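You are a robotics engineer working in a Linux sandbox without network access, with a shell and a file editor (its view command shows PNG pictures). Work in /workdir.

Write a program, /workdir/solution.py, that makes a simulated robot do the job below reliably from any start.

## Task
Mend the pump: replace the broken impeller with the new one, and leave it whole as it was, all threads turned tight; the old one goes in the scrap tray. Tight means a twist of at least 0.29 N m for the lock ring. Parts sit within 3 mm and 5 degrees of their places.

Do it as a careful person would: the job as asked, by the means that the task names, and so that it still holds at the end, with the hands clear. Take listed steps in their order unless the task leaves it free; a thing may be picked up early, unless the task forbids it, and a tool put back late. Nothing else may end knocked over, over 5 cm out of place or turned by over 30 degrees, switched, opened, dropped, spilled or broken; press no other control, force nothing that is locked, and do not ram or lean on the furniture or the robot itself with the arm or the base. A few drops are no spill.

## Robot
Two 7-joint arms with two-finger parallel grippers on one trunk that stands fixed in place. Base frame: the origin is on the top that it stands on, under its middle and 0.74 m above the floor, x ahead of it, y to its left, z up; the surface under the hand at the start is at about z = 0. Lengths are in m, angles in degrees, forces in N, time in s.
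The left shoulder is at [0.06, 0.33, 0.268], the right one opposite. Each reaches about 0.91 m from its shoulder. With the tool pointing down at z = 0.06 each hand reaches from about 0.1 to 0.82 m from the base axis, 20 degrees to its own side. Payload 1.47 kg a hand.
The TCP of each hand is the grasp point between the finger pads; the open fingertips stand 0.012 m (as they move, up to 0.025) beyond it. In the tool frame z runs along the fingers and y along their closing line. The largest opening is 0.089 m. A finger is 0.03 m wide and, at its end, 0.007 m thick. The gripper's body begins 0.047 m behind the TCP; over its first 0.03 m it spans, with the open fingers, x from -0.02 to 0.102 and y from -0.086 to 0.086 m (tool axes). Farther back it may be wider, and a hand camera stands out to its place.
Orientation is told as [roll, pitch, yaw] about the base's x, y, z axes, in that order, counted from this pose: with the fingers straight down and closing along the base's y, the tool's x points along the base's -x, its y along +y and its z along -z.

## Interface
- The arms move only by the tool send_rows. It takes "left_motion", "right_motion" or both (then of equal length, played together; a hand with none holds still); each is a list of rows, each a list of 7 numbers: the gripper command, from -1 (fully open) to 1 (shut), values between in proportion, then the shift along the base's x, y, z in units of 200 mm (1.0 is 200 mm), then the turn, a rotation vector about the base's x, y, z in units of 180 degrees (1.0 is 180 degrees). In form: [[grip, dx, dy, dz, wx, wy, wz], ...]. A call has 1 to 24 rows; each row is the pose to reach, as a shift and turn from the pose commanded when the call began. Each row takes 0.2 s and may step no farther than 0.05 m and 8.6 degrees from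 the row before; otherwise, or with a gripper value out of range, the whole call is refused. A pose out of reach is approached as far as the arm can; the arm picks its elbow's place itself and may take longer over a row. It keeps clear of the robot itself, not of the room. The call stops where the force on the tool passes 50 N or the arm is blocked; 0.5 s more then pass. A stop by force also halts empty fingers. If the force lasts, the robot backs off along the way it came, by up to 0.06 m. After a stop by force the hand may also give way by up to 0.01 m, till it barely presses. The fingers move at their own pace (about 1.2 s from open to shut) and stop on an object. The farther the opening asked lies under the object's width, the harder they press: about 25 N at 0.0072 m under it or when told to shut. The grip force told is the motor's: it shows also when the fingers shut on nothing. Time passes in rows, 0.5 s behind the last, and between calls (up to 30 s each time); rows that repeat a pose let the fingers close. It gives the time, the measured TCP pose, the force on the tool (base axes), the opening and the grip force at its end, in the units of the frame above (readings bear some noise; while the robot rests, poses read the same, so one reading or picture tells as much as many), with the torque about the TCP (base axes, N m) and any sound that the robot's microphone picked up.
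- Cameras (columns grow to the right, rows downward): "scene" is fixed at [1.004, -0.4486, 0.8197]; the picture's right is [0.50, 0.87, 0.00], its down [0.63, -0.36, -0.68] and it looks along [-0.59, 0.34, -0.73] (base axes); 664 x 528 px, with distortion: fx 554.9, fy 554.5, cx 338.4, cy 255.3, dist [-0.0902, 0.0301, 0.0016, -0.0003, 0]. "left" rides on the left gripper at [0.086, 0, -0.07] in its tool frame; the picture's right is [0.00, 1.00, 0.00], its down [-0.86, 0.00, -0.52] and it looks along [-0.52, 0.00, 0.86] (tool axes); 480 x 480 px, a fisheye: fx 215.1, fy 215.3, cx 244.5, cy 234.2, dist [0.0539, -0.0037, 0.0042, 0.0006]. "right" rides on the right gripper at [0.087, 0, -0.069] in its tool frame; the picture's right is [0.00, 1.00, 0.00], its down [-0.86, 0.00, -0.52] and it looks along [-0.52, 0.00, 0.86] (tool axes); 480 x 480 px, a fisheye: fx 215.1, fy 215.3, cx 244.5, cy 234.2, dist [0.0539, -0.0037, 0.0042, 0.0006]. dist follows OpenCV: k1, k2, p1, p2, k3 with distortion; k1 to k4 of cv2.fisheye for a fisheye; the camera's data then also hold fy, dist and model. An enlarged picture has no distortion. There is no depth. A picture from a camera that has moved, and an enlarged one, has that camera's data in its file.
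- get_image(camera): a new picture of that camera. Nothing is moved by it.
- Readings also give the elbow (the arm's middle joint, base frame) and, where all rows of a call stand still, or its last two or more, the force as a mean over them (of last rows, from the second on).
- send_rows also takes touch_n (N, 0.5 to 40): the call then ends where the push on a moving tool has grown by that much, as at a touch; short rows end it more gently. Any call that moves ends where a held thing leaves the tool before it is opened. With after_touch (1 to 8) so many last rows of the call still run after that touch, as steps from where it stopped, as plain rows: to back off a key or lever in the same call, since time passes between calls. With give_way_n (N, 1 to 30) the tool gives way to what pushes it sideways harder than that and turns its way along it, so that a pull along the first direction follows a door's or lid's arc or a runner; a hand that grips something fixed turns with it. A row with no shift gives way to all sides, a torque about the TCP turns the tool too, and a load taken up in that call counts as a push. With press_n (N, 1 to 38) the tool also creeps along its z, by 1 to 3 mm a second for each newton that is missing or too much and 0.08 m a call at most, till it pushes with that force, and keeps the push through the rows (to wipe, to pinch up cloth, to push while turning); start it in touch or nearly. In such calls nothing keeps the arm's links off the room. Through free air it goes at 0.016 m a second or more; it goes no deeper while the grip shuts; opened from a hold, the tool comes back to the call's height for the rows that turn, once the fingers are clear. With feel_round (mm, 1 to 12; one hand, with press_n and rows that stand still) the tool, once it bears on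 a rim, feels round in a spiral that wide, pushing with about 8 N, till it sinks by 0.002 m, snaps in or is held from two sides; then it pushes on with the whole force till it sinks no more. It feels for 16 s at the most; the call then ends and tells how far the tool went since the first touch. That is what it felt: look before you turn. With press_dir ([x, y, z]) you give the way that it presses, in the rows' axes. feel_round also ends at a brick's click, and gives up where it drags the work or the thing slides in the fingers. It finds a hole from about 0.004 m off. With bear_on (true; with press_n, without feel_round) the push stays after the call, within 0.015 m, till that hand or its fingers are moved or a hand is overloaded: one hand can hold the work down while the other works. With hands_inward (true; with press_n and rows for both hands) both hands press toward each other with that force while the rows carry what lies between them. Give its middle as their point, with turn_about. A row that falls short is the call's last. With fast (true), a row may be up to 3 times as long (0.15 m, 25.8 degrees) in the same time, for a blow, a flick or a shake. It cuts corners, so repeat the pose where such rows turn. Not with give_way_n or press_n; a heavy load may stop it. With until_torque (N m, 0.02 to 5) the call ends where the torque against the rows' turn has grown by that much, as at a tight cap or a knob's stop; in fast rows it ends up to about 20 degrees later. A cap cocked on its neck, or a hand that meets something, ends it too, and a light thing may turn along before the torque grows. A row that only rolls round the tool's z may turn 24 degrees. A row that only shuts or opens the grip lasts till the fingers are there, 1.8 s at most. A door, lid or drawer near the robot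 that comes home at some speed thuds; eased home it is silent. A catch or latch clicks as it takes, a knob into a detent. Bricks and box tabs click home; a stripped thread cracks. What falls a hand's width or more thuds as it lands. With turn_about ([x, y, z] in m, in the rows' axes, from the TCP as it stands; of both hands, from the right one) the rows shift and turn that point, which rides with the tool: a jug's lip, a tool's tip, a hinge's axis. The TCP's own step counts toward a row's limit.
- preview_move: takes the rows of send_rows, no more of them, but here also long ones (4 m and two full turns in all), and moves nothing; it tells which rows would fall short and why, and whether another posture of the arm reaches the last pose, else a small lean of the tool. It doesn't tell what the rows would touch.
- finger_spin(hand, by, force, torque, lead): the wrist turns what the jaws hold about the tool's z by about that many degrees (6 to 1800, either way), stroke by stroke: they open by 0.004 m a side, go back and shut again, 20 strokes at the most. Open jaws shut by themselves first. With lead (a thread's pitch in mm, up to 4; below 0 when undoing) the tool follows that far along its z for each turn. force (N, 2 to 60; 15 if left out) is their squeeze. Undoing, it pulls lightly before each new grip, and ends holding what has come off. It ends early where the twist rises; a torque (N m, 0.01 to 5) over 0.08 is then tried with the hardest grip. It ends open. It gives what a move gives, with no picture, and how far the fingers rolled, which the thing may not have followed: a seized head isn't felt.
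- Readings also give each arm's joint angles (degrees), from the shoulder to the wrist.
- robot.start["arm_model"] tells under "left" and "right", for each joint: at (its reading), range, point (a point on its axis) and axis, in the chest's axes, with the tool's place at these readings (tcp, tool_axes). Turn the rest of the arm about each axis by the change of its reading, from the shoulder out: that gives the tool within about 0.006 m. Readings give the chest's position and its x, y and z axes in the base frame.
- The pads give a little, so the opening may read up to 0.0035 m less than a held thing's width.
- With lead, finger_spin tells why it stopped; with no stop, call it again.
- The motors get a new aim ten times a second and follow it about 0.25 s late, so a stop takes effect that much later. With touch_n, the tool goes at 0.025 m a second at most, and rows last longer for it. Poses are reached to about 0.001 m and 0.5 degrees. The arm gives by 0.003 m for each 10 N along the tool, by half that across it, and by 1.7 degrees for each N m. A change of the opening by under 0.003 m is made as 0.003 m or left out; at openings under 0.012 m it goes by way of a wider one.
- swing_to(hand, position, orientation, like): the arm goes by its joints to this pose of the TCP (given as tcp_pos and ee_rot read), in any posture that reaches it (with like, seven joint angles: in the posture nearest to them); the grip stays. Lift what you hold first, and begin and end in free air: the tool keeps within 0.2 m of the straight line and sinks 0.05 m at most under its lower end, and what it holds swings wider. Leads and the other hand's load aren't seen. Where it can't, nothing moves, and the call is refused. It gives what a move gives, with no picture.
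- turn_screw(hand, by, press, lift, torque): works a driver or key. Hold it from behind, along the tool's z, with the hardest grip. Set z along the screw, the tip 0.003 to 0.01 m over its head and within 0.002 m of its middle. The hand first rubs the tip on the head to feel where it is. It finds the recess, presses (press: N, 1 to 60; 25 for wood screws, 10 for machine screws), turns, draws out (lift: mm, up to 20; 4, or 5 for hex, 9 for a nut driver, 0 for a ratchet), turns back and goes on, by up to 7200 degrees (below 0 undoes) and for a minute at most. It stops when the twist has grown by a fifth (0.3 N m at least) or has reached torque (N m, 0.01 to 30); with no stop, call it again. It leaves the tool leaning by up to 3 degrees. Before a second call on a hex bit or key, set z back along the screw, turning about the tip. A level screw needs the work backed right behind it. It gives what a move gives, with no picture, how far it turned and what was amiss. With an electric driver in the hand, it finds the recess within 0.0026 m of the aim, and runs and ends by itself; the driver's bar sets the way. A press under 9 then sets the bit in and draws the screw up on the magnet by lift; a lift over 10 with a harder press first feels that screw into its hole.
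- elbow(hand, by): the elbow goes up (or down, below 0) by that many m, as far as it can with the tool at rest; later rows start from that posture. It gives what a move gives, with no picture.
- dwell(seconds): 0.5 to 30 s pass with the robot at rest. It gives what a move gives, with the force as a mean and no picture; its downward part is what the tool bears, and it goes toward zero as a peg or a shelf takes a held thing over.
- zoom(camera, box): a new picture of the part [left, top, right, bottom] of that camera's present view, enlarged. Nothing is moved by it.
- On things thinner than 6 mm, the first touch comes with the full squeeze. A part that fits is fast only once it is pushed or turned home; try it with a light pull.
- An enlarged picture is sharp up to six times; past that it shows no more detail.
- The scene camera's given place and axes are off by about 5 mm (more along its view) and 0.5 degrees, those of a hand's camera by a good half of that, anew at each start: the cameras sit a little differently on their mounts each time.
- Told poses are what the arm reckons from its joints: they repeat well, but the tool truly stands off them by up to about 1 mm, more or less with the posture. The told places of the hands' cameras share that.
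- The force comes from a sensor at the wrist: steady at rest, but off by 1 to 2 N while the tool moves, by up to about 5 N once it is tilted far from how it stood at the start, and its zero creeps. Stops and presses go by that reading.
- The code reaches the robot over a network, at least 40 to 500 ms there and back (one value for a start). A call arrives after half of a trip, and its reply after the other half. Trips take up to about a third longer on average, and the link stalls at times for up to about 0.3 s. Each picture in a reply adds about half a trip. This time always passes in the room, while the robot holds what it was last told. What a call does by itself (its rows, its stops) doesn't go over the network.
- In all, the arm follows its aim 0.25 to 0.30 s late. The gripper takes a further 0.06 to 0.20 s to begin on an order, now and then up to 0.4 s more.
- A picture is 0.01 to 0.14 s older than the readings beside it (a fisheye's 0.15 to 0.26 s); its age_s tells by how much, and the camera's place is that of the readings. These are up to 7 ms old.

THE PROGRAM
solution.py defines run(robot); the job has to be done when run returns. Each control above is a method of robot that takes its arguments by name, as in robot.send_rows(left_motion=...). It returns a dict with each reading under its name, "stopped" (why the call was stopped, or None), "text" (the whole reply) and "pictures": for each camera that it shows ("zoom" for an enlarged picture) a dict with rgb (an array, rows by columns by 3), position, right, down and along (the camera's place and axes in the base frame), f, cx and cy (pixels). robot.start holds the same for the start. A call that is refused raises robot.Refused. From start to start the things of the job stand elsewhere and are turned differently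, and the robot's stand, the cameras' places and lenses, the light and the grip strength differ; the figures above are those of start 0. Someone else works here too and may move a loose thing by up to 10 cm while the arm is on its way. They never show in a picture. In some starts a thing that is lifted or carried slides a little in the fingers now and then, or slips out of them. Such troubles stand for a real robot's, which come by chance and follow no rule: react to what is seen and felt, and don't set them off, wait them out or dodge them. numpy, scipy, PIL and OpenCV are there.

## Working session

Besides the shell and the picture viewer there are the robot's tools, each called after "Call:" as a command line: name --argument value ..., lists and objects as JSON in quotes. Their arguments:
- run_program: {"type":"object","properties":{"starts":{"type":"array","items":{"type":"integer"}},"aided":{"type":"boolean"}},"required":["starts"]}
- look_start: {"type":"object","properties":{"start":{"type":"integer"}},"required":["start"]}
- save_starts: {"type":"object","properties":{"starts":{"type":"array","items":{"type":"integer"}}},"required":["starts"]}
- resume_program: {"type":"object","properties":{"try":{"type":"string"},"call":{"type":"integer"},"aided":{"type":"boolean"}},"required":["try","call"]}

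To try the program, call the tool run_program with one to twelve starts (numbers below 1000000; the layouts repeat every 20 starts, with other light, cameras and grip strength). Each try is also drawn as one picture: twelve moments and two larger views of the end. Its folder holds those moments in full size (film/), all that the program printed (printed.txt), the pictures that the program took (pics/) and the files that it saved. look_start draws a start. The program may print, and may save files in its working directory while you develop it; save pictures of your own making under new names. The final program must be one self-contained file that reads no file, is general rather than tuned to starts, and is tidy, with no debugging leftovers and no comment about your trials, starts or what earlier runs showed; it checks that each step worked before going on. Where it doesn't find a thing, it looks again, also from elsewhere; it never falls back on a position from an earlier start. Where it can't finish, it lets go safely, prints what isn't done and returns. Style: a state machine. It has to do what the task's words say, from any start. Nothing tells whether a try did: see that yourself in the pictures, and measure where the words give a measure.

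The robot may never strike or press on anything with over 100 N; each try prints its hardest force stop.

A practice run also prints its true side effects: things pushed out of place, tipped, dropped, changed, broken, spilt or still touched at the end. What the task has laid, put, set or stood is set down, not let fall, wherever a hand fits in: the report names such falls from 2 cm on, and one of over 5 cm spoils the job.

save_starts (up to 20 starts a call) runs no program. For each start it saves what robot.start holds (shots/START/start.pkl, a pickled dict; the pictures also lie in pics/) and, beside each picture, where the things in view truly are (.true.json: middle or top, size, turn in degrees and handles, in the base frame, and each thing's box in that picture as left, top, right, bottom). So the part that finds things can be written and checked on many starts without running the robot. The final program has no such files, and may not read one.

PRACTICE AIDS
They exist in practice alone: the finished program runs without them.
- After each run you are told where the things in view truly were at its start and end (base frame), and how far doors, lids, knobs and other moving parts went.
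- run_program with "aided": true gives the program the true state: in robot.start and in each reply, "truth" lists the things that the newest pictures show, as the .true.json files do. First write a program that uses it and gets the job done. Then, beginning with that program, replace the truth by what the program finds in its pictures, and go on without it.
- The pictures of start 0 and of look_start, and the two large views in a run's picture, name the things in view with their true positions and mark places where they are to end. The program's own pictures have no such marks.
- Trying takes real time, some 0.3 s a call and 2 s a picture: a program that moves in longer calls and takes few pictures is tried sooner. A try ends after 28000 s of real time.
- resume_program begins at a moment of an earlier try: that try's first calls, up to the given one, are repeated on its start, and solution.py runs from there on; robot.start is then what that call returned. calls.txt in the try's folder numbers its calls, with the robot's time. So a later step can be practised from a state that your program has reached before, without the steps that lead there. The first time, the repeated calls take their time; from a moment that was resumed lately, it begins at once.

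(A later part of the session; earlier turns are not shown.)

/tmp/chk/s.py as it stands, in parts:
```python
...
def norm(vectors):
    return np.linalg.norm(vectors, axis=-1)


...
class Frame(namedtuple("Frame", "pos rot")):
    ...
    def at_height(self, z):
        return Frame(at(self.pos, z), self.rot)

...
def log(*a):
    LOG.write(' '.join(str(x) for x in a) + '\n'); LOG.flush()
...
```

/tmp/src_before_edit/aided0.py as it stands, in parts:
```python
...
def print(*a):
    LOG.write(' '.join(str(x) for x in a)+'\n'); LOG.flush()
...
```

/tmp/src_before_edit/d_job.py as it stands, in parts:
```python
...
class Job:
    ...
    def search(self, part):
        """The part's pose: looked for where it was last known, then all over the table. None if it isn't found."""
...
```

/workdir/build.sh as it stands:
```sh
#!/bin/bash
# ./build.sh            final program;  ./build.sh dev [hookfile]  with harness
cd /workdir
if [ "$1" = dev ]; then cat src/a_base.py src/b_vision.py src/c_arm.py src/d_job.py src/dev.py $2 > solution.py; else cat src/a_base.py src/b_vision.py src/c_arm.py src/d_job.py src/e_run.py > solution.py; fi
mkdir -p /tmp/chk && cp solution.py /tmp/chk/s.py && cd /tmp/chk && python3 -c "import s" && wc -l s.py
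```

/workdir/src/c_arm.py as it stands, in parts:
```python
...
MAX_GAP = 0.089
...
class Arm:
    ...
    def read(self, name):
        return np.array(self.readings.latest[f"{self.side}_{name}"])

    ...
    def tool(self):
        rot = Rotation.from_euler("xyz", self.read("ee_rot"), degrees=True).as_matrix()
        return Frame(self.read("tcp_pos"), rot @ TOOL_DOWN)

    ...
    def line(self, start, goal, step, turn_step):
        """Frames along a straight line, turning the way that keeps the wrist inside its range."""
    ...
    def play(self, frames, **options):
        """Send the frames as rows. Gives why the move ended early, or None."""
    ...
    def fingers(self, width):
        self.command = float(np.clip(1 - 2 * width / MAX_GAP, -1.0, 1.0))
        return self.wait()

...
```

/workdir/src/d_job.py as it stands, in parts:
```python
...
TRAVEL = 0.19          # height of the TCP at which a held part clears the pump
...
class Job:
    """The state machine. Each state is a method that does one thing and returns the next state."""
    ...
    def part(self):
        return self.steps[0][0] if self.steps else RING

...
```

View /workdir/view/a.png

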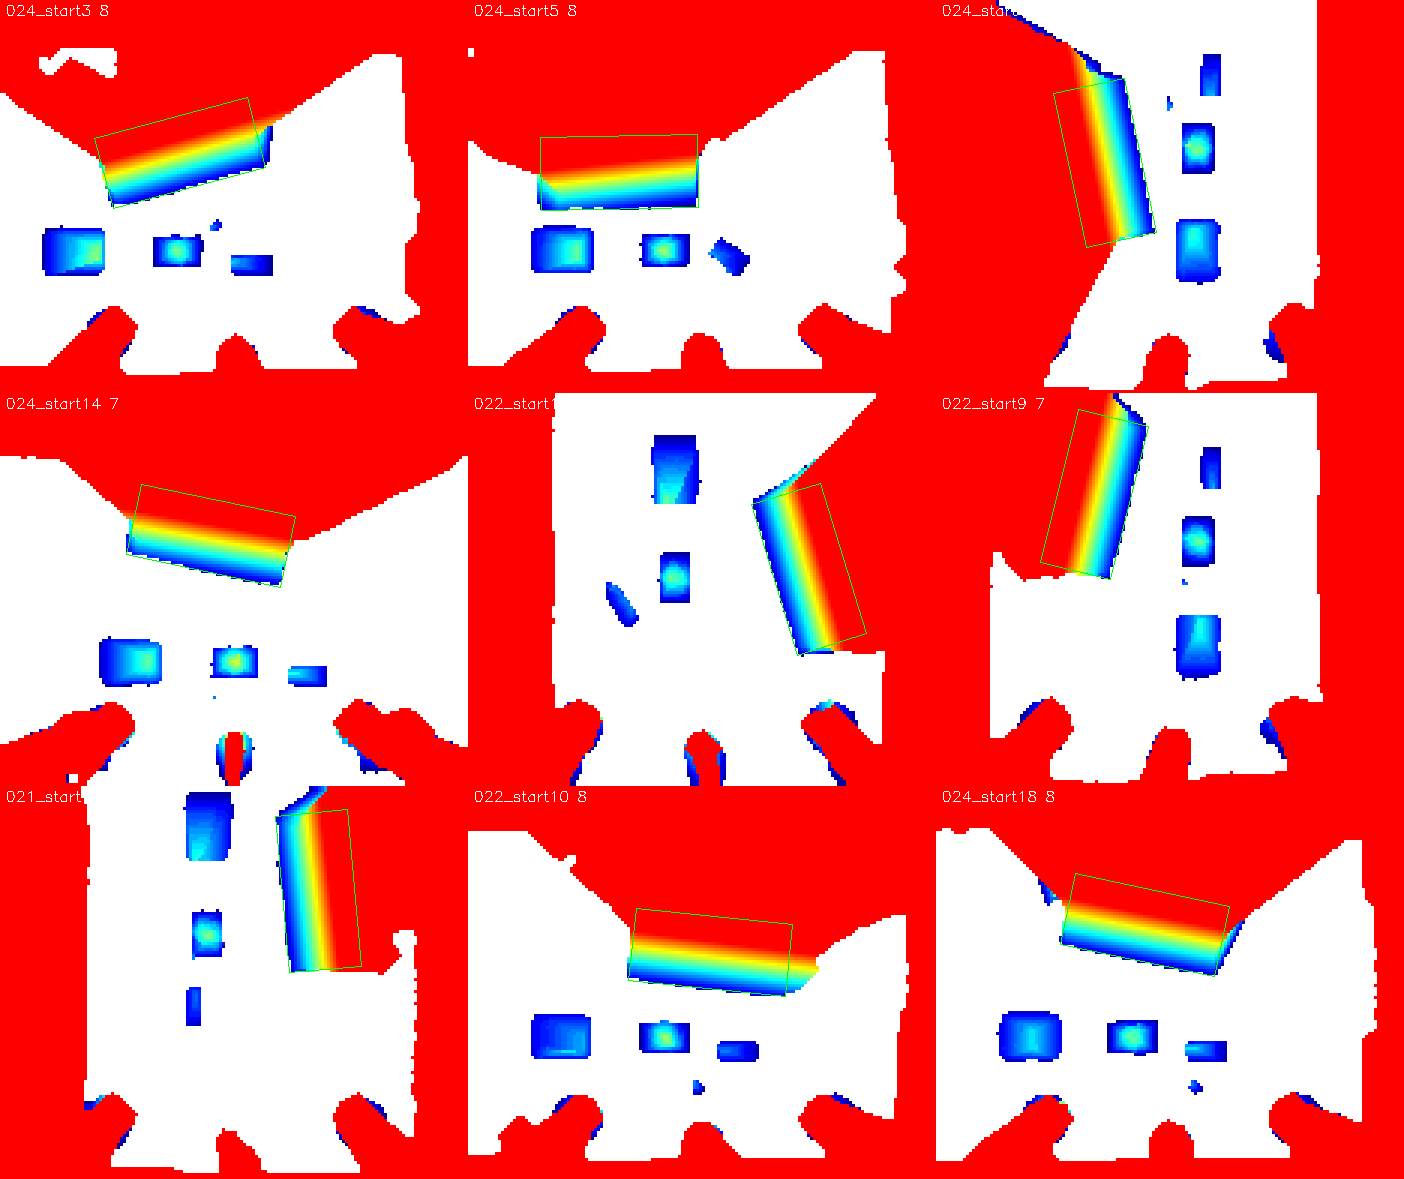

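```bash
cd /workdir && grep -B3 -A1 "was blocked" runs/022_start8/log.txt | cut -c1-240; cat > src/hook_drop.py <<'EOF'

# ---- dev only: let parts fall on purpose
import random
DROPPED = Counter(); _travel = Job.travel; P_DROP = 0.55
def travel(self, goal, direct=False):
    if self.held is not None and not DROPPED[len(self.steps)]:
        DROPPED[len(self.steps)] = 1
        rnd = random.Random(int(abs(self.pump[0] * 1e7)) + len(self.steps))
        if rnd.random() < P_DROP:
            arm = self.arm
            frames = arm.line(arm.aim, goal.at_height(TRAVEL), 0.02, 8.0)
            k = rnd.randint(0, min(len(frames), 8))
            if k: arm.play(frames[:k])
            arm.command = 1 - 2 * (self.part.width + .008) / MAX_GAP
            arm.play((frames[k:] + [frames[-1]] * 3)[:3]); arm.fingers(0.0)
            log('   DROP', self.part.name, arm.tool.pos * 1000)
            raise Slipped
    return _travel(self, goal, direct)
Job.travel = travel
EOF
./build.sh dev src/hook_drop.py
```

```text
    fit#34 cover left n1 sc 0.87 mid [509.8 -63.5  17.9] tilt 106.2 ERR [ 0.8  1.5 -0.1] ttilt 106 (0.1s)
 489.4 GRASP [2] left tcp [527.8 -52.4 190.8] tw -110 gap 0.0429
    choose_grip left (0, -50.0)
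      ! 496.0 [0.53, -0.0536, 0.1347] [-0.1, 0.6, -0.6] [-0.1, 0.07, 0.08] ['the left wrist leant on something, up to 22 N', 'stops so far: 1', 'stopped in row 14 (left hand): the arm was blocked; the commanded pose is now the measured one'
   EXC Blocked  ['grasp:849']
1544 s.py
```

Call:
run_program --starts '[0,1,3,5,14,18]' --aided true

```text
start 0: the program ran to its end; ended at 1599 s after 960 calls; force stops 0; side effects: none; picture: runs/026_start0/film.png
truly, at the start (base frame, m): new impeller middle [0.673, -0.264, 0.035], turned -25.0 degrees; pump cover middle [0.55, -0.075, 0.108], turned 0.0 degrees; lock ring middle [0.55, -0.075, 0.089], turned 0.0 degrees; pump scrap top [0.28, -0.075, 0.004], turned 0.0 degrees; leaflet middle [0.534, 0.17, 0.133], turned 4.0 degrees; scrap tray middle [0.28, -0.075, 0.015], turned 0.0 degrees; impeller holder middle [0.623, -0.22, 0.009], turned -15.0 degrees
truly, at the end (base frame, m): new impeller middle [0.551, -0.075, 0.075], turned 132.0 degrees; pump cover middle [0.55, -0.076, 0.108], turned -85.0 degrees; lock ring middle [0.55, -0.075, 0.089], turned 41.0 degrees; broken impeller middle [0.291, -0.073, 0.02], turned -3.0 degrees; pump scrap top [0.28, -0.075, 0.004], turned 0.0 degrees; leaflet middle [0.534, 0.17, 0.133], turned 4.0 degrees; impeller holder middle [0.623, -0.22, 0.009], turned -15.0 degrees; scrap tray middle [0.28, -0.075, 0.015], turned 0.0 degrees
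The pump is mended; its lock ring was turned tight with 0.61 N m.
{'grasp': 20, 'set_down': 11, 'insert': 5, 'screw_on': 5, 'recover': 5, 'back_off': 6}

start 1: the program ran to its end; ended at 1296 s after 910 calls; force stops 0; side effects: none; picture: runs/026_start1/film.png
truly, at the start (base frame, m): new impeller middle [0.38, -0.03, 0.035], turned 90.0 degrees; pump cover middle [0.45, 0.075, 0.108], turned -180.0 degrees; lock ring middle [0.45, 0.075, 0.089], turned -180.0 degrees; pump scrap top [0.72, 0.075, 0.004], turned -180.0 degrees; leaflet middle [0.59, -0.211, 0.133], turned 173.0 degrees; impeller holder middle [0.26, 0.11, 0.009], turned -180.0 degrees
truly, at the end (base frame, m): pump cover middle [0.45, 0.075, 0.108], turned 14.0 degrees; lock ring middle [0.45, 0.075, 0.089], turned 147.0 degrees; broken impeller middle [0.695, 0.084, 0.02], turned 109.0 degrees; pump scrap top [0.724, 0.075, 0.004], turned 178.0 degrees; impeller holder middle [0.26, 0.11, 0.009], turned -180.0 degrees; leaflet middle [0.59, -0.211, 0.133], turned 173.0 degrees; scrap tray middle [0.724, 0.075, 0.015], turned 178.0 degrees
The pump is mended; its lock ring was turned tight with 0.50 N m.
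{'grasp': 16, 'set_down': 10, 'insert': 4, 'screw_on': 5, 'recover': 5, 'back_off': 5}

start 3: the program ran to its end; ended at 892 s after 691 calls; force stops 0; side effects: none; picture: runs/026_start3/film.png
truly, at the start (base frame, m): new impeller middle [0.34, 0.059, 0.035], turned 92.0 degrees; pump cover middle [0.275, 0.15, 0.108], turned -90.0 degrees; lock ring middle [0.275, 0.15, 0.089], turned -90.0 degrees; pump scrap top [0.275, 0.42, 0.004], turned -90.0 degrees; scrap tray middle [0.275, 0.42, 0.015], turned -90.0 degrees; leaflet middle [0.54, 0.147, 0.133], turned -75.0 degrees; impeller holder middle [0.24, -0.04, 0.009], turned -90.0 degrees
truly, at the end (base frame, m): pump cover middle [0.275, 0.15, 0.108], turned -108.0 degrees; lock ring middle [0.275, 0.15, 0.089], turned -85.0 degrees; broken impeller middle [0.279, 0.423, 0.02], turned -91.0 degrees; pump scrap top [0.275, 0.42, 0.004], turned -90.0 degrees; leaflet middle [0.54, 0.147, 0.133], turned -75.0 degrees; impeller holder middle [0.24, -0.041, 0.009], turned -90.0 degrees; scrap tray middle [0.275, 0.42, 0.015], turned -90.0 degrees
The pump is mended; its lock ring was turned tight with 0.54 N m.
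{'grasp': 10, 'set_down': 3, 'insert': 5, 'screw_on': 5, 'recover': 6, 'back_off': 7}

start 5: the program ran to its end; ended at 1353 s after 943 calls; force stops 0; side effects: none; picture: runs/026_start5/film.png
truly, at the start (base frame, m): new impeller middle [0.218, -0.072, 0.035], turned 117.0 degrees; pump cover middle [0.275, 0.1, 0.108], turned -90.0 degrees; lock ring middle [0.275, 0.1, 0.089], turned -90.0 degrees; broken impeller middle [0.275, 0.1, 0.075], turned -90.0 degrees; pump scrap top [0.275, 0.37, 0.004], turned -90.0 degrees; scrap tray middle [0.275, 0.37, 0.015], turned -90.0 degrees; leaflet middle [0.488, 0.224, 0.133], turned -89.0 degrees; impeller holder middle [0.262, -0.07, 0.009], turned -124.0 degrees
truly, at the end (base frame, m): pump cover middle [0.275, 0.1, 0.108], turned -157.0 degrees; lock ring middle [0.275, 0.1, 0.089], turned -1.0 degrees; broken impeller middle [0.277, 0.359, 0.02], turned -104.0 degrees; pump scrap top [0.275, 0.37, 0.004], turned -90.0 degrees; leaflet middle [0.488, 0.224, 0.133], turned -89.0 degrees; impeller holder middle [0.263, -0.071, 0.009], turned -125.0 degrees; scrap tray middle [0.275, 0.37, 0.015], turned -90.0 degrees
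The pump is mended; its lock ring was turned tight with 0.53 N m.
{'grasp': 18, 'set_down': 7, 'insert': 6, 'screw_on': 5, 'recover': 6, 'back_off': 8}

start 14: the program ran to its end; ended at 958 s after 538 calls; force stops 0; side effects: none; picture: runs/026_start14/film.png
truly, at the start (base frame, m): new impeller middle [0.134, 0.055, 0.035], turned 168.0 degrees; pump cover middle [0.225, 0.0, 0.108], turned -90.0 degrees; lock ring middle [0.225, 0.0, 0.089], turned -90.0 degrees; broken impeller middle [0.225, 0.0, 0.075], turned -90.0 degrees; pump scrap top [0.225, 0.27, 0.004], turned -90.0 degrees; scrap tray middle [0.225, 0.27, 0.015], turned -90.0 degrees; leaflet middle [0.567, 0.065, 0.133], turned -102.0 degrees; impeller holder middle [0.19, -0.19, 0.009], turned -90.0 degrees
truly, at the end (base frame, m): pump cover middle [0.225, 0.0, 0.108], turned -66.0 degrees; lock ring middle [0.225, 0.0, 0.089], turned 2.0 degrees; broken impeller middle [0.225, 0.259, 0.039], turned -110.0 degrees; pump scrap top [0.225, 0.27, 0.004], turned -90.0 degrees; impeller holder middle [0.19, -0.19, 0.009], turned -90.0 degrees; scrap tray middle [0.225, 0.27, 0.015], turned -90.0 degrees; leaflet middle [0.567, 0.065, 0.133], turned -102.0 degrees
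The pump is mended; its lock ring was turned tight with 0.49 N m.
{'grasp': 9, 'set_down': 2, 'insert': 4, 'screw_on': 5, 'recover': 1, 'back_off': 3}

start 18: the program ran to its end; ended at 528 s after 403 calls; force stops 1, the hardest at 60 N; side effects: pump worn was dropped, not set down; picture: runs/026_start18/film.png
truly, at the start (base frame, m): new impeller middle [0.151, -0.056, 0.035], turned -148.0 degrees; pump cover middle [0.275, 0.1, 0.108], turned -90.0 degrees; lock ring middle [0.275, 0.1, 0.089], turned -90.0 degrees; broken impeller middle [0.275, 0.1, 0.075], turned -90.0 degrees; pump scrap top [0.275, 0.37, 0.004], turned -90.0 degrees; leaflet middle [0.577, 0.07, 0.133], turned -102.0 degrees; impeller holder middle [0.24, -0.09, 0.009], turned -90.0 degrees
truly, at the end (base frame, m): new impeller middle [0.151, -0.056, 0.035], turned -148.0 degrees; pump cover middle [0.292, -0.218, 0.018], turned 4.0 degrees; lock ring middle [0.434, 0.272, 0.01], turned 163.0 degrees; broken impeller middle [0.274, 0.159, 0.034], turned -78.0 degrees; pump scrap top [0.275, 0.37, 0.004], turned -90.0 degrees; impeller holder middle [0.24, -0.09, 0.009], turned -90.0 degrees; scrap tray middle [0.275, 0.37, 0.015], turned -90.0 degrees; leaflet middle [0.577, 0.07, 0.133], turned -102.0 degrees
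Stopped: too many tries to locate. Not done: the broken impeller in the scrap tray; the new impeller in its place on the pump; the cover in its place on the pump; the lock ring in its place on the pump; the lock ring turned tight.
{'grasp': 17, 'set_down': 2, 'recover': 3, 'back_off': 17}
```

```bash
cd /workdir; sed -n '/DROP broken/,$p' runs/026_start18/log.txt | cut -c1-210 | head -70; grep -n "stops so far\|force" runs/026_start18/log.txt | grep -v "changed by as much" | head -5 | cut -c1-330
```

```text
   DROP broken impeller [276.3 230.6 189.4]
   EXC Slipped  ['scrap:973', 'travel:1542']
 289.6 RECOVER [4] left tcp [276.3 230.6 189.4] tw 20 gap 0.0 held [-0.8  0.3 78.9] ang 0.5
 292.3 BACK_OFF [4] left tcp [276.3 230.6 189.4] tw 20 gap 0.0
 294.0 LOCATE [4] left tcp [276.3 230.6 189.4] tw 20 gap 0.0308
    fit#23 broken impeller left n1 sc 0.00 none truth [0.274, 0.159, 0.034] 29 (0.1s)
    fit#23 broken impeller left n146 sc 0.07 mid [291.5 202.9  34.5] tilt 75.4 ERR [17.5 43.9  0.5] ttilt 29 (1.3s)
    fit#24 broken impeller left n1 sc 0.00 none truth [0.274, 0.159, 0.034] 29 (0.1s)
    fit#24 broken impeller left n146 sc 0.00 none truth [0.274, 0.159, 0.034] 29 (0.9s)
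    fit#25 broken impeller left n1 sc 0.39 mid [272.4 156.9  35. ] tilt 0.7 ERR [-1.6 -2.1  1. ] ttilt 29 (0.1s)
    fit#25 broken impeller left n294 sc 0.80 mid [272.6 158.7  32. ] tilt 29.6 ERR [-1.4 -0.3 -2. ] ttilt 29 (2.8s)
 302.7 GRASP [4] left tcp [275.7 230.8 330.4] tw -0 gap 0.0308
    easiest 0 (0.0, np.float64(4.96)) first 4.96 max 5.3
      preview: left hand would fall short: row 4 (row 4: joint 2, 4 at its end (1 is at the shoulder); short by 0.064 m and 0.0 degrees; another posture of
    easiest 4 (0.6, np.float64(4.96)) first 8.08 max 8.1
    easiest 7 (np.float64(0.4), np.float64(3.76)) first 6.3 max 10.6
    choose_grip left (120, 0)
      ! 318.2 [0.2712, 0.1178, 0.1212] [0.4, 2.0, 1.0] [-0.22, 0.17, 0.12] ["stopped in row 17 (left hand): the force on the tool changed by as much as was asked; the commanded pose now lies on the row's line, 
   EXC Blocked  ['grasp:897']
 318.2 BACK_OFF [4] left tcp [271.2 117.8 121.2] tw 123 gap 0.0308
 320.9 LOCATE [4] left tcp [270.2 117.9 190.4] tw 123 gap 0.0308
    fit#26 broken impeller left n1 sc 0.84 mid [273.2 159.2  32.4] tilt 29.5 ERR [-0.8  0.2 -1.6] ttilt 29 (0.1s)
 321.8 GRASP [4] left tcp [270.3 117.8 190.2] tw 123 gap 0.0308
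    easiest 0 (0.0, np.float64(5.07)) first 5.07 max 5.3
      preview: left hand would fall short: row 4 (row 4: joint 2, 4 at its end (1 is at the shoulder); short by 0.07 m and 0.0 degrees; another posture of 
    easiest 4 (0.6, np.float64(4.87)) first 8.61 max 8.6
    easiest 2 (np.float64(0.1), np.float64(4.97)) first 6.39 max 10.1
    choose_grip left (-30, 0)
      ! 334.9 [0.2707, 0.1164, 0.1235] [1.0, 1.7, 0.5] [-0.17, 0.25, 0.15] ["stopped in row 16 (left hand): the force on the tool changed by as much as was asked; the commanded pose now lies on the row's line, 
   EXC Blocked  ['grasp:897']
 334.9 BACK_OFF [4] left tcp [270.7 116.4 123.5] tw -26 gap 0.0312
 337.5 LOCATE [4] left tcp [269.9 117.4 189.6] tw -26 gap 0.0308
    fit#27 broken impeller left n1 sc 0.00 none truth [0.274, 0.159, 0.034] 29 (0.0s)
    fit#27 broken impeller left n294 sc 0.97 mid [275.1 149.2  43.9] tilt 52.3 ERR [ 1.1 -9.8  9.9] ttilt 29 (2.9s)
 338.4 GRASP [4] left tcp [269.9 117.3 189.4] tw -26 gap 0.0308
    easiest 1 (np.float64(2.5), np.float64(4.27)) first 5.18 max 5.2
    choose_grip left (0, 0)
      ! 353.5 [0.2757, 0.1266, 0.1158] [0.0, 0.5, 0.1] [-0.03, 0.08, 0.01] ["stopped in row 18 (left hand): the force on the tool changed by as much as was asked; the commanded pose now lies on the row's line, 
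   EXC Blocked  ['grasp:897']
 353.5 BACK_OFF [4] left tcp [275.7 126.6 115.8] tw 133 gap 0.0312
 356.1 LOCATE [4] left tcp [275.9 126.8 190.2] tw 133 gap 0.0308
    fit#28 broken impeller left n1 sc 0.22 mid [258.8 137.7  44.6] tilt 53.3 ERR [-15.2 -21.3  10.6] ttilt 29 (0.1s)
    fit#28 broken impeller left n146 sc 0.85 mid [273.4 159.1  32.7] tilt 29.7 ERR [-0.6  0.1 -1.3] ttilt 29 (1.3s)
 357.0 GRASP [4] left tcp [275.8 126.7 189.9] tw 133 gap 0.0308
    easiest 0 (0.0, np.float64(3.36)) first 3.36 max 4.0
      preview: left hand would fall short: row 4 (row 4: joint 2, 4 at its end (1 is at the shoulder); short by 0.053 m and 0.0 degrees; another posture of
      preview: left hand would fall short: row 5 (row 5: joint 2, 4 at its end (1 is at the shoulder); short by 0.07 m and 0.0 degrees; another posture of 
    easiest None False first 7.09 max 7.1
      preview: left hand would fall short: row 5 (row 5: joint 2, 4 at its end (1 is at the shoulder); short by 0.085 m and 0.0 degrees; another posture of
    easiest 3 (0.6, np.float64(3.47)) first 11.34 max 11.3
      preview: left hand would fall short: row 5, 6 (row 5: the arm would meet the robot's body; short by 0.001 m and 76.0 degrees; another posture of the 
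    easiest 5 (np.float64(0.3), np.float64(3.96)) first 5.11 max 9.7
    choose_grip left (90, 0)
      ! 368.0 [0.2709, 0.1156, 0.1195] [0.9, 2.1, 1.0] [-0.18, 0.21, 0.15] ["stopped in row 17 (left hand): the force on the tool changed by as much as was asked; the commanded pose now lies on the row's line, 
   EXC Blocked  ['grasp:897']
 368.0 BACK_OFF [4] left tcp [270.9 115.6 119.5] tw 93 gap 0.0308
 370.6 LOCATE [4] left tcp [270.2 116.5 189.6] tw 93 gap 0.0308
    fit#29 broken impeller left n1 sc 0.85 mid [273.1 159.   32.6] tilt 29.5 ERR [-0.9  0.  -1.4] ttilt 29 (0.2s)
 371.5 GRASP [4] left tcp [270.2 116.5 189.4] tw 93 gap 0.0308
    easiest 1 (0.3, np.float64(3.24)) first 3.85 max 4.1
      preview: left hand would fall short: row 3 (row 3: joint 2, 4 at its end (1 is at the shoulder); short by 0.051 m and 0.0 degrees; another posture of
    easiest 6 (0.9, np.float64(3.35)) first 7.31 max 7.3
    easiest 4 (np.float64(0.2), np.float64(3.78)) first 5.02 max 9.6
    choose_grip left (-60, 0)
      ! 384.8 [0.2703, 0.1172, 0.1215] [0.2, 1.1, 0.1] [-0.26, 0.23, 0.11] ["stopped in row 16 (left hand): the force on the tool changed by as much as was asked; the commanded pose now lies on the row's line, 
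   EXC Blocked  ['grasp:897']
 384.8 BACK_OFF [4] left tcp [270.3 117.2 121.5] tw -57 gap 0.0308
 387.4 LOCATE [4] left tcp [269.6 117.5 189.8] tw -57 gap 0.0308
    fit#30 broken impeller left n1 sc 0.00 none truth [0.274, 0.159, 0.034] 29 (0.0s)
    fit#30 broken impeller left n294 sc 1.00 mid [273.4 160.   32.6] tilt 36.7 ERR [-0.6  1.  -1.4] ttilt 29 (2.8s)
155:      ! 408.0 [0.2858, 0.1473, 0.0997] [-0.3, 0.1, -0.8] [-0.03, -0.02, 0.01] ['stops so far: 1, the hardest at 60 N', 'stopped in row 8 (left hand): the force on the tool passed its limit at 60 N (the readings are from after the stop); the commanded pose is now the mea']
```

View /workdir/runs/026_start18/film.png

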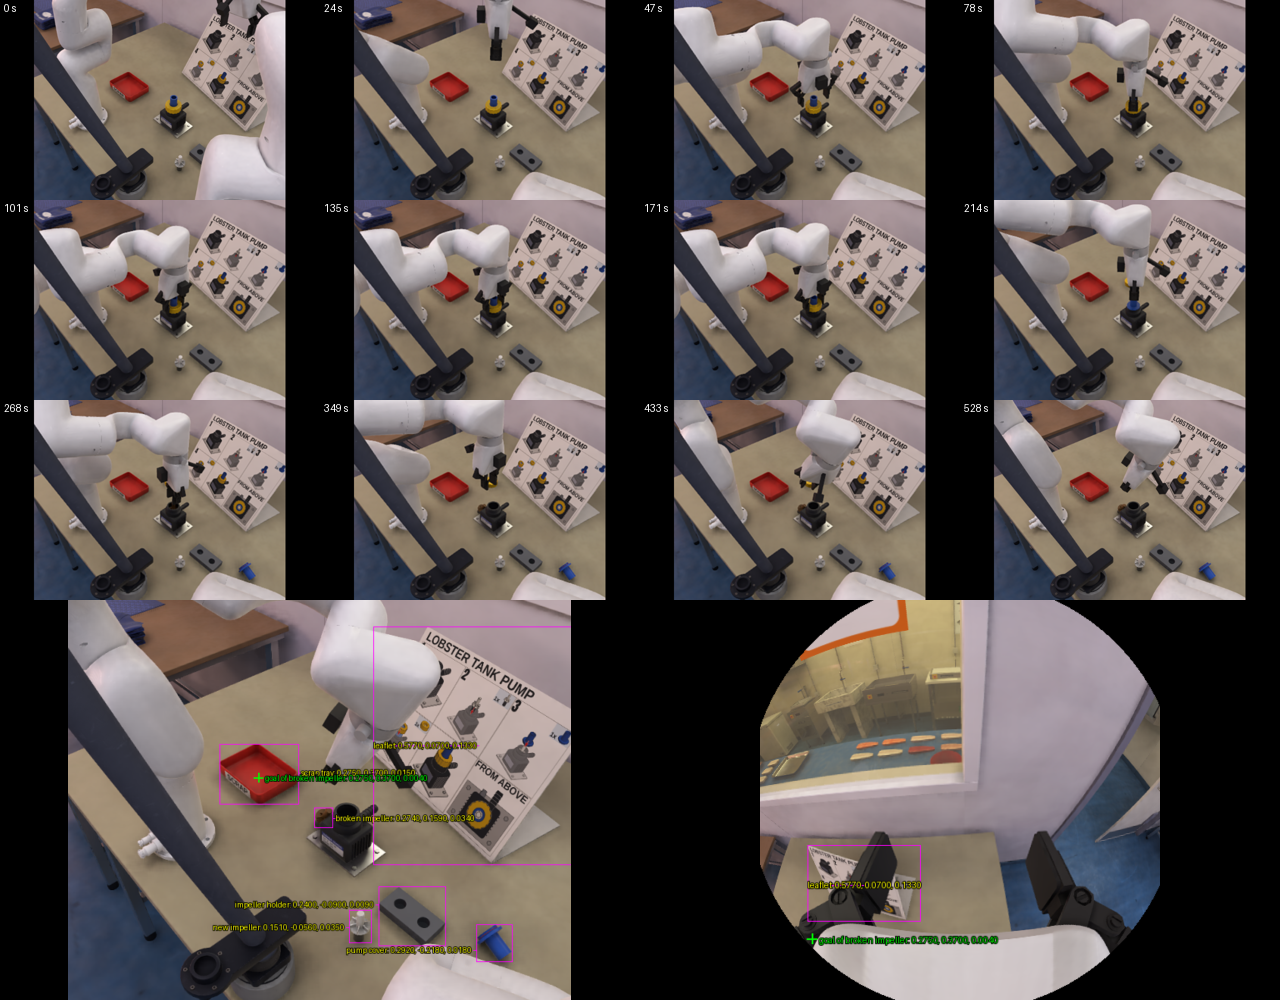

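```bash
cd /workdir && sed -n '148,215p' runs/026_start18/log.txt | grep -v preview | cut -c1-170 | head -48
```

```text
 387.4 LOCATE [4] left tcp [269.6 117.5 189.8] tw -57 gap 0.0308
    fit#30 broken impeller left n1 sc 0.00 none truth [0.274, 0.159, 0.034] 29 (0.0s)
    fit#30 broken impeller left n294 sc 1.00 mid [273.4 160.   32.6] tilt 36.7 ERR [-0.6  1.  -1.4] ttilt 29 (2.8s)
 388.3 GRASP [4] left tcp [269.6 117.6 189.7] tw -57 gap 0.0308
    easiest 1 (np.float64(2.5), np.float64(2.09)) first 4.02 max 4.0
    choose_grip left (0, 0)
    fit#31 broken impeller left n1 sc 0.69 mid [273.2 158.7  32.5] tilt 32.3 ERR [-0.8 -0.3 -1.5] ttilt 29 (0.2s)
      ! 408.0 [0.2858, 0.1473, 0.0997] [-0.3, 0.1, -0.8] [-0.03, -0.02, 0.01] ['stops so far: 1, the hardest at 60 N', 'stopped in row 8 (left hand): the force on the too
   EXC Blocked  ['grasp:890', 'move:1103']
 408.0 BACK_OFF [4] left tcp [285.8 147.3  99.7] tw 96 gap 0.0308
 410.8 LOCATE [4] left tcp [284.9 147.2 189.7] tw 96 gap 0.0308
    fit#32 broken impeller left n1 sc 0.81 mid [273.2 158.7  32.7] tilt 29.6 ERR [-0.8 -0.3 -1.3] ttilt 29 (0.2s)
 411.7 GRASP [4] left tcp [284.9 147.2 189.5] tw 96 gap 0.0308
    easiest 0 (0.0, np.float64(2.44)) first 2.44 max 3.8
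    easiest None False first 6.7 max 6.7
    easiest 4 (0.6, np.float64(2.47)) first 11.94 max 11.9
    easiest 0 (np.float64(0.0), np.float64(4.76)) first 4.76 max 10.1
    choose_grip left (0, 0)
      ! 422.4 [0.2699, 0.1164, 0.1222] [2.6, 1.6, 0.4] [-0.12, 0.19, 0.14] ['stops so far: 1, the hardest at 60 N', "stopped in row 16 (left hand): the force on the tool 
   EXC Blocked  ['grasp:897']
 422.4 BACK_OFF [4] left tcp [269.9 116.4 122.2] tw 3 gap 0.0308
 425.1 LOCATE [4] left tcp [269.4 116.5 190.2] tw 3 gap 0.0308
    fit#33 broken impeller left n1 sc 0.95 mid [272.9 160.6  31.8] tilt 29.4 ERR [-1.1  1.6 -2.2] ttilt 29 (0.2s)
 426.0 GRASP [4] left tcp [269.4 116.4 190.1] tw 3 gap 0.0308
    easiest 0 (0.0, np.float64(2.49)) first 2.49 max 3.8
    easiest None False first 6.28 max 6.3
    easiest 4 (0.6, np.float64(2.54)) first 11.17 max 11.2
    easiest 6 (np.float64(0.3), np.float64(4.69)) first 4.69 max 9.8
    choose_grip left (-90, 0)
      ! 437.0 [0.2707, 0.1177, 0.1194] [1.5, 1.3, 1.8] [-0.14, 0.25, 0.18] ['stops so far: 1, the hardest at 60 N', "stopped in row 17 (left hand): the force on the tool 
   EXC Blocked  ['grasp:897']
 437.0 BACK_OFF [4] left tcp [270.7 117.7 119.4] tw -86 gap 0.0308
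 439.6 LOCATE [4] left tcp [270.1 118.2 189.9] tw -86 gap 0.0308
    fit#34 broken impeller left n1 sc 0.96 mid [274.2 160.9  31.6] tilt 29.5 ERR [ 0.2  1.9 -2.4] ttilt 29 (0.1s)
 440.6 GRASP [4] left tcp [270.1 118.3 189.7] tw -86 gap 0.0308
    easiest 0 (0.0, np.float64(2.41)) first 2.41 max 3.7
    easiest 4 (0.6, np.float64(3.17)) first 7.2 max 7.2
    easiest 7 (np.float64(3.4), np.float64(2.02)) first 4.89 max 9.6
    choose_grip left (120, 0)
      ! 455.5 [0.2713, 0.1199, 0.1213] [1.6, 1.5, 0.3] [-0.17, 0.22, 0.16] ['stops so far: 1, the hardest at 60 N', "stopped in row 16 (left hand): the force on the tool 
   EXC Blocked  ['grasp:897']
 455.5 BACK_OFF [4] left tcp [271.3 119.9 121.3] tw 123 gap 0.0308
 458.1 LOCATE [4] left tcp [271.8 119.9 190. ] tw 123 gap 0.0308
    fit#35 broken impeller left n1 sc 0.85 mid [273.2 159.1  32.2] tilt 29.5 ERR [-0.8  0.1 -1.8] ttilt 29 (0.2s)
 459.0 GRASP [4] left tcp [271.9 120.1 189.8] tw 123 gap 0.0308
    easiest 0 (0.0, np.float64(2.95)) first 2.95 max 3.4
    easiest 4 (0.6, np.float64(2.62)) first 6.94 max 6.9
    easiest 11 (np.float64(3.24), np.float64(2.78)) first 4.84 max 9.6
```

```bash
cd /workdir && cat > brief.py <<'EOF'
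"""python3 brief.py run... : the story of the recoveries"""
import sys,re
for run in sys.argv[1:]:
    print('==',run); last=None; out=[]; line=''
    L=open(f'/workdir/runs/{run}/log.txt').read().split('\n')
    for l in L:
        m=re.match(r'\s*([\d.]+) ([A-Z_]+) \[(\d)\] (\w+)',l)
        if 'fit#' in l:
            s=float(re.search(r'sc ([\d.]+)',l).group(1))
            if last is None or s>=last[0]: last=(s,l)
        if m:
            t,st,n,arm=m.groups()
            if st=='GRASP':
                if line: print(line)
                d=''
                if last:
                    q=re.search(r'fit(#\d+) (\w+).* sc ([\d.]+) mid (\[.*?\]) tilt ([\d.]+) ERR (\[.*?\]) ttilt (\d+)',last[1])
                    if q:
                        import numpy as np
                        f=lambda x:np.array(x[1:-1].split(),float)
                        d=f"{q[1]} {q[2]} sc{q[3]} {f(q[4]).round().astype(int).tolist()} t{float(q[5]):.0f}/{q[7]} e{np.linalg.norm(f(q[6])):.0f}"
                line=f"{float(t):5.0f} [{n}] {d}:"
            elif st not in('LOCATE','INSPECT','LIFT','UNSCREW','SCREW_ON','RECOVER','BACK_OFF','LET_GO'): line+=' '+st.lower()
            if st in('LOCATE','GRASP'): last=None
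        if 'choose_grip' in l: line+=' '+l.split()[1][0]+''.join(l.split()[2:])
        if 'DROP' in l: line+=' DROP'
        if 'left the tool' in l: line+=' SLIP'
        if 'EXC' in l and 'Slipped' not in l: line+=' '+l.split()[1].upper()+re.search(r"\['(\w+:\d+)",l).group(1)
        if 'measure_grip False' in l: line+=' NOMEASURE'
        if 'first touch' in l: line+=' feel'
        if 'HIGH' in l and not line.endswith('HIGH'): line+=' HIGH'
        if 'leant' in l: line+=' LEANT'
        if 'passed its limit' in l or 'was blocked' in l: line+=' HIT'
        if 'out of reach' in l: line+=' REACH'
    print(line)
EOF
python3 brief.py 026_start0 026_start1 026_start3 026_start5 026_start14
```

```text
== 026_start0
 survey measure_pump take_stock
   71 [6] #10 lock sc0.98 [549, -75, 88] t0/0 e1: r(0,0) set_down DROP
  233 [5] #13 cover sc0.89 [550, -75, 110] t0/0 e2: r(0,0) set_down
  283 [4] #17 broken sc0.76 [549, -75, 72] t0/0 e3: r(0,0) scrap DROP
  329 [4] #19 broken sc0.77 [431, -75, 14] t77/0 e133: r(0,0) scrap
  400 [3] #25 new sc0.88 [672, -264, 34] t0/0 e2: r(0,0) insert DROP
  468 [3] #31 new sc0.58 [642, -97, 18] t79/0 e171: r(0,0) set_down
  543 [3] #39 new sc0.84 [509, -290, 15] t78/0 e167: r(0,-50.0) set_down
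  609 [3] #44 new sc0.77 [430, -10, 34] t0/0 e351: r(0,0) insert
  692 [2] #50 cover sc0.89 [390, -220, 25] t0/0 e232: r(0,0)
  718 [2] #54 cover sc0.98 [407, -157, 24] t0/0 e185: r(0,0) insert DROP
  785 [2] #60 cover sc0.94 [460, -305, 19] t106/0 e262: r(0,0) set_down
  853 [2] #65 cover sc0.95 [389, -220, 18] t106/0 e235: r(0,0) set_down
  909 [2] #70 cover sc0.92 [420, -260, 19] t106/0 e243: r(0,0) set_down
  970 [2] #75 cover sc0.95 [434, -13, 19] t106/0 e159: r(0,0) set_down
 1035 [2] #80 cover sc0.94 [460, -299, 18] t106/0 e258: r(0,-50.0) set_down
 1100 [2] #85 cover sc0.94 [559, -320, 24] t0/0 e260: r(0,0) insert
 1183 [1] #91 lock sc0.92 [500, -169, 9] t180/0 e174: r(0,-50.0) set_down
 1255 [1] #96 lock sc0.91 [432, -171, 29] t90/90 e1: r(0,0) SLIP
 1302 [1] #99 lock sc0.78 [434, -172, 28] t91/90 e1: r(0,-50.0) set_down
 1369 [1] #104 lock sc0.88 [464, -249, 10] t1/0 e1: r(0,0) insert feel tighten check finish
== 026_start1
 survey measure_pump take_stock
   60 [6] #10 lock sc0.98 [448, 75, 87] t1/0 e2: l(0,0) set_down DROP
  225 [5] #18 cover sc0.88 [448, 74, 110] t0/0 e2: l(0,0) set_down DROP
  281 [4] #24 broken sc0.79 [449, 75, 74] t0/0 e2: l(0,-22) scrap DROP
  334 [4] #28 broken sc0.76 [617, 156, 14] t78/77 e3: l(180,0) scrap
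  411 [3] #34 new sc0.83 [378, -30, 35] t0/0 e2: l(0,0) insert DROP
  471 [3] #41 new sc0.55 [358, -88, 14] t77/77 e3: l(0,-50.0) set_down
  535 [3] #47 new sc0.74 [329, -31, 34] t0/0 e2: l(0,0) insert
  608 [2] #53 cover sc0.99 [446, 401, 17] t111/111 e1: l(180,-22) set_down DROP
  670 [2] #59 cover sc0.93 [249, 346, 18] t106/106 e1: l(0,-50.0) set_down
  740 [2] #64 cover sc0.96 [364, 215, 24] t0/0 e1: l(0,0) insert
  817 [1] #72 lock sc0.94 [501, 133, 30] t90/90 e2: l(180,-22) set_down
  879 [1] #77 lock sc0.96 [505, 195, 30] t90/90 e2: l(180,-22) set_down
  936 [1] #82 lock sc0.94 [548, 191, 30] t90/90 e2: l(0,0) set_down
  997 [1] #87 lock sc0.92 [348, 210, 29] t90/90 e1: l(0,0) set_down
 1047 [1] #92 lock sc0.92 [480, 251, 28] t90/90 e1: l(0,-50.0) set_down
 1102 [1] #97 lock sc0.88 [405, 251, 10] t1/0 e0: l(0,0) insert tighten check finish
== 026_start3
 survey measure_pump take_stock
   55 [6] #10 lock sc0.97 [275, 150, 87] t1/0 e2: l(0,0) set_down DROP
  194 [5] #15 cover sc0.88 [276, 149, 111] t0/0 e3: l(0,0) set_down DROP
  240 [4] #20 broken sc0.73 [275, 149, 75] t0/0 e1: l(0,0) scrap DROP
  341 [4] #40 broken sc0.81 [256, 252, 13] t73/0 e121: l(0,0) scrap REACH BLOCKEDscrap:977 scrap
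  425 [3] #48 new sc0.85 [341, 59, 34] t0/0 e1: l(0,0) insert DROP
  474 [3] #54 new sc0.84 [328, 75, 35] t0/0 e20: l(0,0) insert
  539 [2] #60 cover sc0.88 [332, -63, 25] t0/0 e236: l(0,0) insert DROP
  586 [2] #66 cover sc0.90 [414, -176, 25] t0/0 e364: l(0,0) insert
  652 [1] #72 lock sc0.94 [176, 56, 9] t180/159 e22: l(-120,-50.0) set_down DROP
  713 [1] #78 lock sc0.91 [253, 53, 6] t3/0 e4: l(-60,0) insert tighten check finish
== 026_start5
 survey measure_pump take_stock
   61 [6] #10 lock sc0.96 [276, 100, 88] t1/0 e2: l(0,0) set_down
  216 [5] #14 cover sc0.88 [277, 101, 110] t0/0 e2: l(0,0) set_down DROP
  254 [5] #16 cover sc0.97 [276, 101, 108] t0/0 e1: l(30,0) set_down
  312 [4] #20 broken sc0.78 [275, 101, 73] t0/0 e3: l(0,0) SLIP
  345 [4] #21 broken sc0.76 [276, 101, 75] t0/0 e1: l(30,0) scrap DROP
  404 [4] #30 broken sc0.65 [377, -58, 34] t77/77 e278: l(0,0)
  456 [4] #39 broken sc0.57 [274, 200, 14] t76/77 e2: l(0,0)
  533 [4] #54 broken sc0.60 [273, 200, 12] t78/77 e4: l(180,-22) scrap
  603 [3] #64 new sc0.86 [218, -71, 34] t0/0 e1: l(0,0) insert DROP
  676 [3] #75 new sc0.82 [148, 21, 15] t77/77 e2: l(0,0) set_down
  739 [3] #80 new sc0.74 [172, -10, 16] t77/78 e1: l(0,0) set_down
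  789 [3] #85 new sc0.73 [341, -10, 16] t78/78 e1: l(0,0) set_down
  841 [3] #90 new sc0.73 [140, -50, 16] t77/78 e2: l(0,-50.0) set_down
  904 [3] #95 new sc0.70 [382, 522, 34] t0/0 e2: l(0,0) insert
  975 [2] #101 cover sc0.87 [331, 219, 25] t0/0 e3: l(-30,0) insert DROP
 1035 [2] #107 cover sc0.85 [327, 254, 25] t0/0 e2: l(-30,0) insert
 1100 [1] #113 lock sc0.93 [390, -78, 6] t0/0 e4: l(0,0) insert DROP
 1157 [1] #119 lock sc0.99 [374, -53, 6] t2/0 e4: l(0,0) insert feel tighten check finish
== 026_start14
 survey measure_pump take_stock
   86 [6] #12 lock sc0.99 [223, -1, 88] t1/0 e2: l(0,0) set_down
  262 [5] #16 cover sc0.87 [223, -2, 110] t0/0 e3: l(0,0) set_down HIGH
  338 [4] #20 broken sc0.79 [223, -1, 73] t0/0 e3: l(30,0) scrap
  415 [3] #24 new sc0.84 [132, 54, 34] t0/0 e2: l(0,0)
  432 [3] #26 new sc0.73 [133, 54, 35] t0/0 e2: l(-30,0) insert DROP
  500 [3] #32 new sc0.69 [149, 44, 35] t0/0 e2: l(0,0) insert
  591 [2] #38 cover sc0.87 [350, -81, 25] t0/0 e3: l(0,0)
  630 [2] #45 cover sc0.84 [388, -12, 25] t0/0 e4: l(-30,0) insert
  718 [1] #51 lock sc0.93 [348, 48, 6] t0/0 e4: l(0,0) insert tighten check finish
```

```bash
cd /workdir && sed -n '/ 785.* GRASP/,/ 1100.* GRASP/p' runs/026_start0/log.txt | grep -E "GRASP|preview|easiest|choose|LET_GO" | cut -c1-175; sed -n '/ 817.* GRASP/,/ 1047.* GRASP/p' runs/026_start1/log.txt | grep -E "GRASP|preview|easiest|choose|LET_GO" | cut -c1-175; sed -n '/ 341.* GRASP/,/ 425.* GRASP/p' runs/026_start3/log.txt | cut -c1-235 | sed -n '8,22p'
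```

```text
 785.2 GRASP [2] right tcp [549.3 -75.4 330.1] tw 0 gap 0.0425
    easiest 1 (np.float64(2.5), np.float64(0.01)) first 86.94 max 86.9
    choose_grip right (0, 0)
    easiest 0 (0.0, np.float64(0.0)) first 0.0 max 0.0
 846.1 LET_GO [2] right tcp [ 381.5 -223.1   31.6] tw 0 gap 0.0241 held [30.  -0.2  7.3] ang 105.8
 853.0 GRASP [2] right tcp [ 380.8 -223.2  190. ] tw 0 gap 0.0428
    easiest 1 (np.float64(2.5), np.float64(0.0)) first 7.84 max 7.8
    choose_grip right (0, 0)
    easiest 0 (0.0, np.float64(0.0)) first 0.0 max 0.0
 902.5 LET_GO [2] right tcp [ 410.4 -261.2   31.7] tw -0 gap 0.0241 held [31.4 -0.   7.1] ang 105.8
 909.2 GRASP [2] right tcp [ 410.2 -261.2  189.9] tw -0 gap 0.0428
    easiest 1 (np.float64(2.5), np.float64(0.0)) first 2.73 max 2.7
    choose_grip right (0, 0)
    easiest 0 (0.0, np.float64(0.0)) first 0.0 max 0.3
 963.2 LET_GO [2] right tcp [424.3 -15.3  52.7] tw -0 gap 0.0176 held [30.4 -0.5 27.5] ang 106.0
 970.1 GRASP [2] right tcp [424.  -15.7 189.7] tw -0 gap 0.0432
    easiest 1 (np.float64(2.5), np.float64(0.0)) first 11.25 max 11.3
    choose_grip right (0, 0)
    easiest 0 (0.0, np.float64(0.0)) first 0.0 max 2.1
1028.3 LET_GO [2] right tcp [ 450.3 -301.1   31.5] tw 0 gap 0.0238 held [31.6  0.2  7.3] ang 105.2
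1035.2 GRASP [2] right tcp [ 450.  -301.3  189.9] tw 0 gap 0.0428
    easiest 0 (np.float64(0.0), np.float64(0.95)) first 0.95 max 1.0
    choose_grip right (0, -50.0)
    easiest 0 (0.0, np.float64(0.03)) first 0.03 max 138.6
1093.7 LET_GO [2] right tcp [ 558.1 -319.8   53.1] tw -0 gap 0.0238 held [25.2  0.4 38.4] ang 57.1
1100.2 GRASP [2] right tcp [ 557.7 -319.8  189.9] tw -0 gap 0.0428
    easiest 0 (np.float64(0.0), np.float64(0.15)) first 0.15 max 170.0
    choose_grip right (0, 0)
1169.8 LET_GO [2] right tcp [549.6 -74.8 131.7] tw -0 gap 0.0238 held [-0.  -0.4 46.3] ang -0.2
1183.1 GRASP [1] right tcp [ 500.  -169.8  330.3] tw 0 gap 0.0428
    easiest 0 (np.float64(0.0), np.float64(0.06)) first 0.06 max 32.2
    choose_grip right (0, -50.0)
    easiest 4 (1.0, np.float64(0.03)) first 14.02 max 14.2
1248.0 LET_GO [1] right tcp [ 441.2 -178.3   45. ] tw -58 gap 0.0572 held [ 2.5  0.3 15.1] ang 129.6
1254.6 GRASP [1] right tcp [ 441.7 -179.   190.3] tw -58 gap 0.0763
    easiest 1 (np.float64(2.5), np.float64(0.0)) first 2.89 max 2.9
    choose_grip right (0, 0)
1301.6 GRASP [1] right tcp [ 432.3 -169.7  189.8] tw -60 gap 0.076
    easiest 0 (np.float64(0.0), np.float64(2.99)) first 2.99 max 3.0
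    choose_grip right (0, -50.0)
    easiest 2 (0.1, np.float64(0.0)) first 1.27 max 32.8
1361.7 LET_GO [1] right tcp [ 473.5 -251.9   29.8] tw -29 gap 0.0562 held [11.  -1.5 21. ] ang 42.4
1368.7 GRASP [1] right tcp [ 473.4 -251.4  189.5] tw -30 gap 0.0756
    easiest 0 (np.float64(0.0), np.float64(0.0)) first 0.0 max 52.1
    choose_grip right (0, 0)
1445.0 LET_GO [1] right tcp [549.3 -75.6 109.4] tw -1 gap 0.0562 held [-0.3 -0.4 24.6] ang -0.1
```

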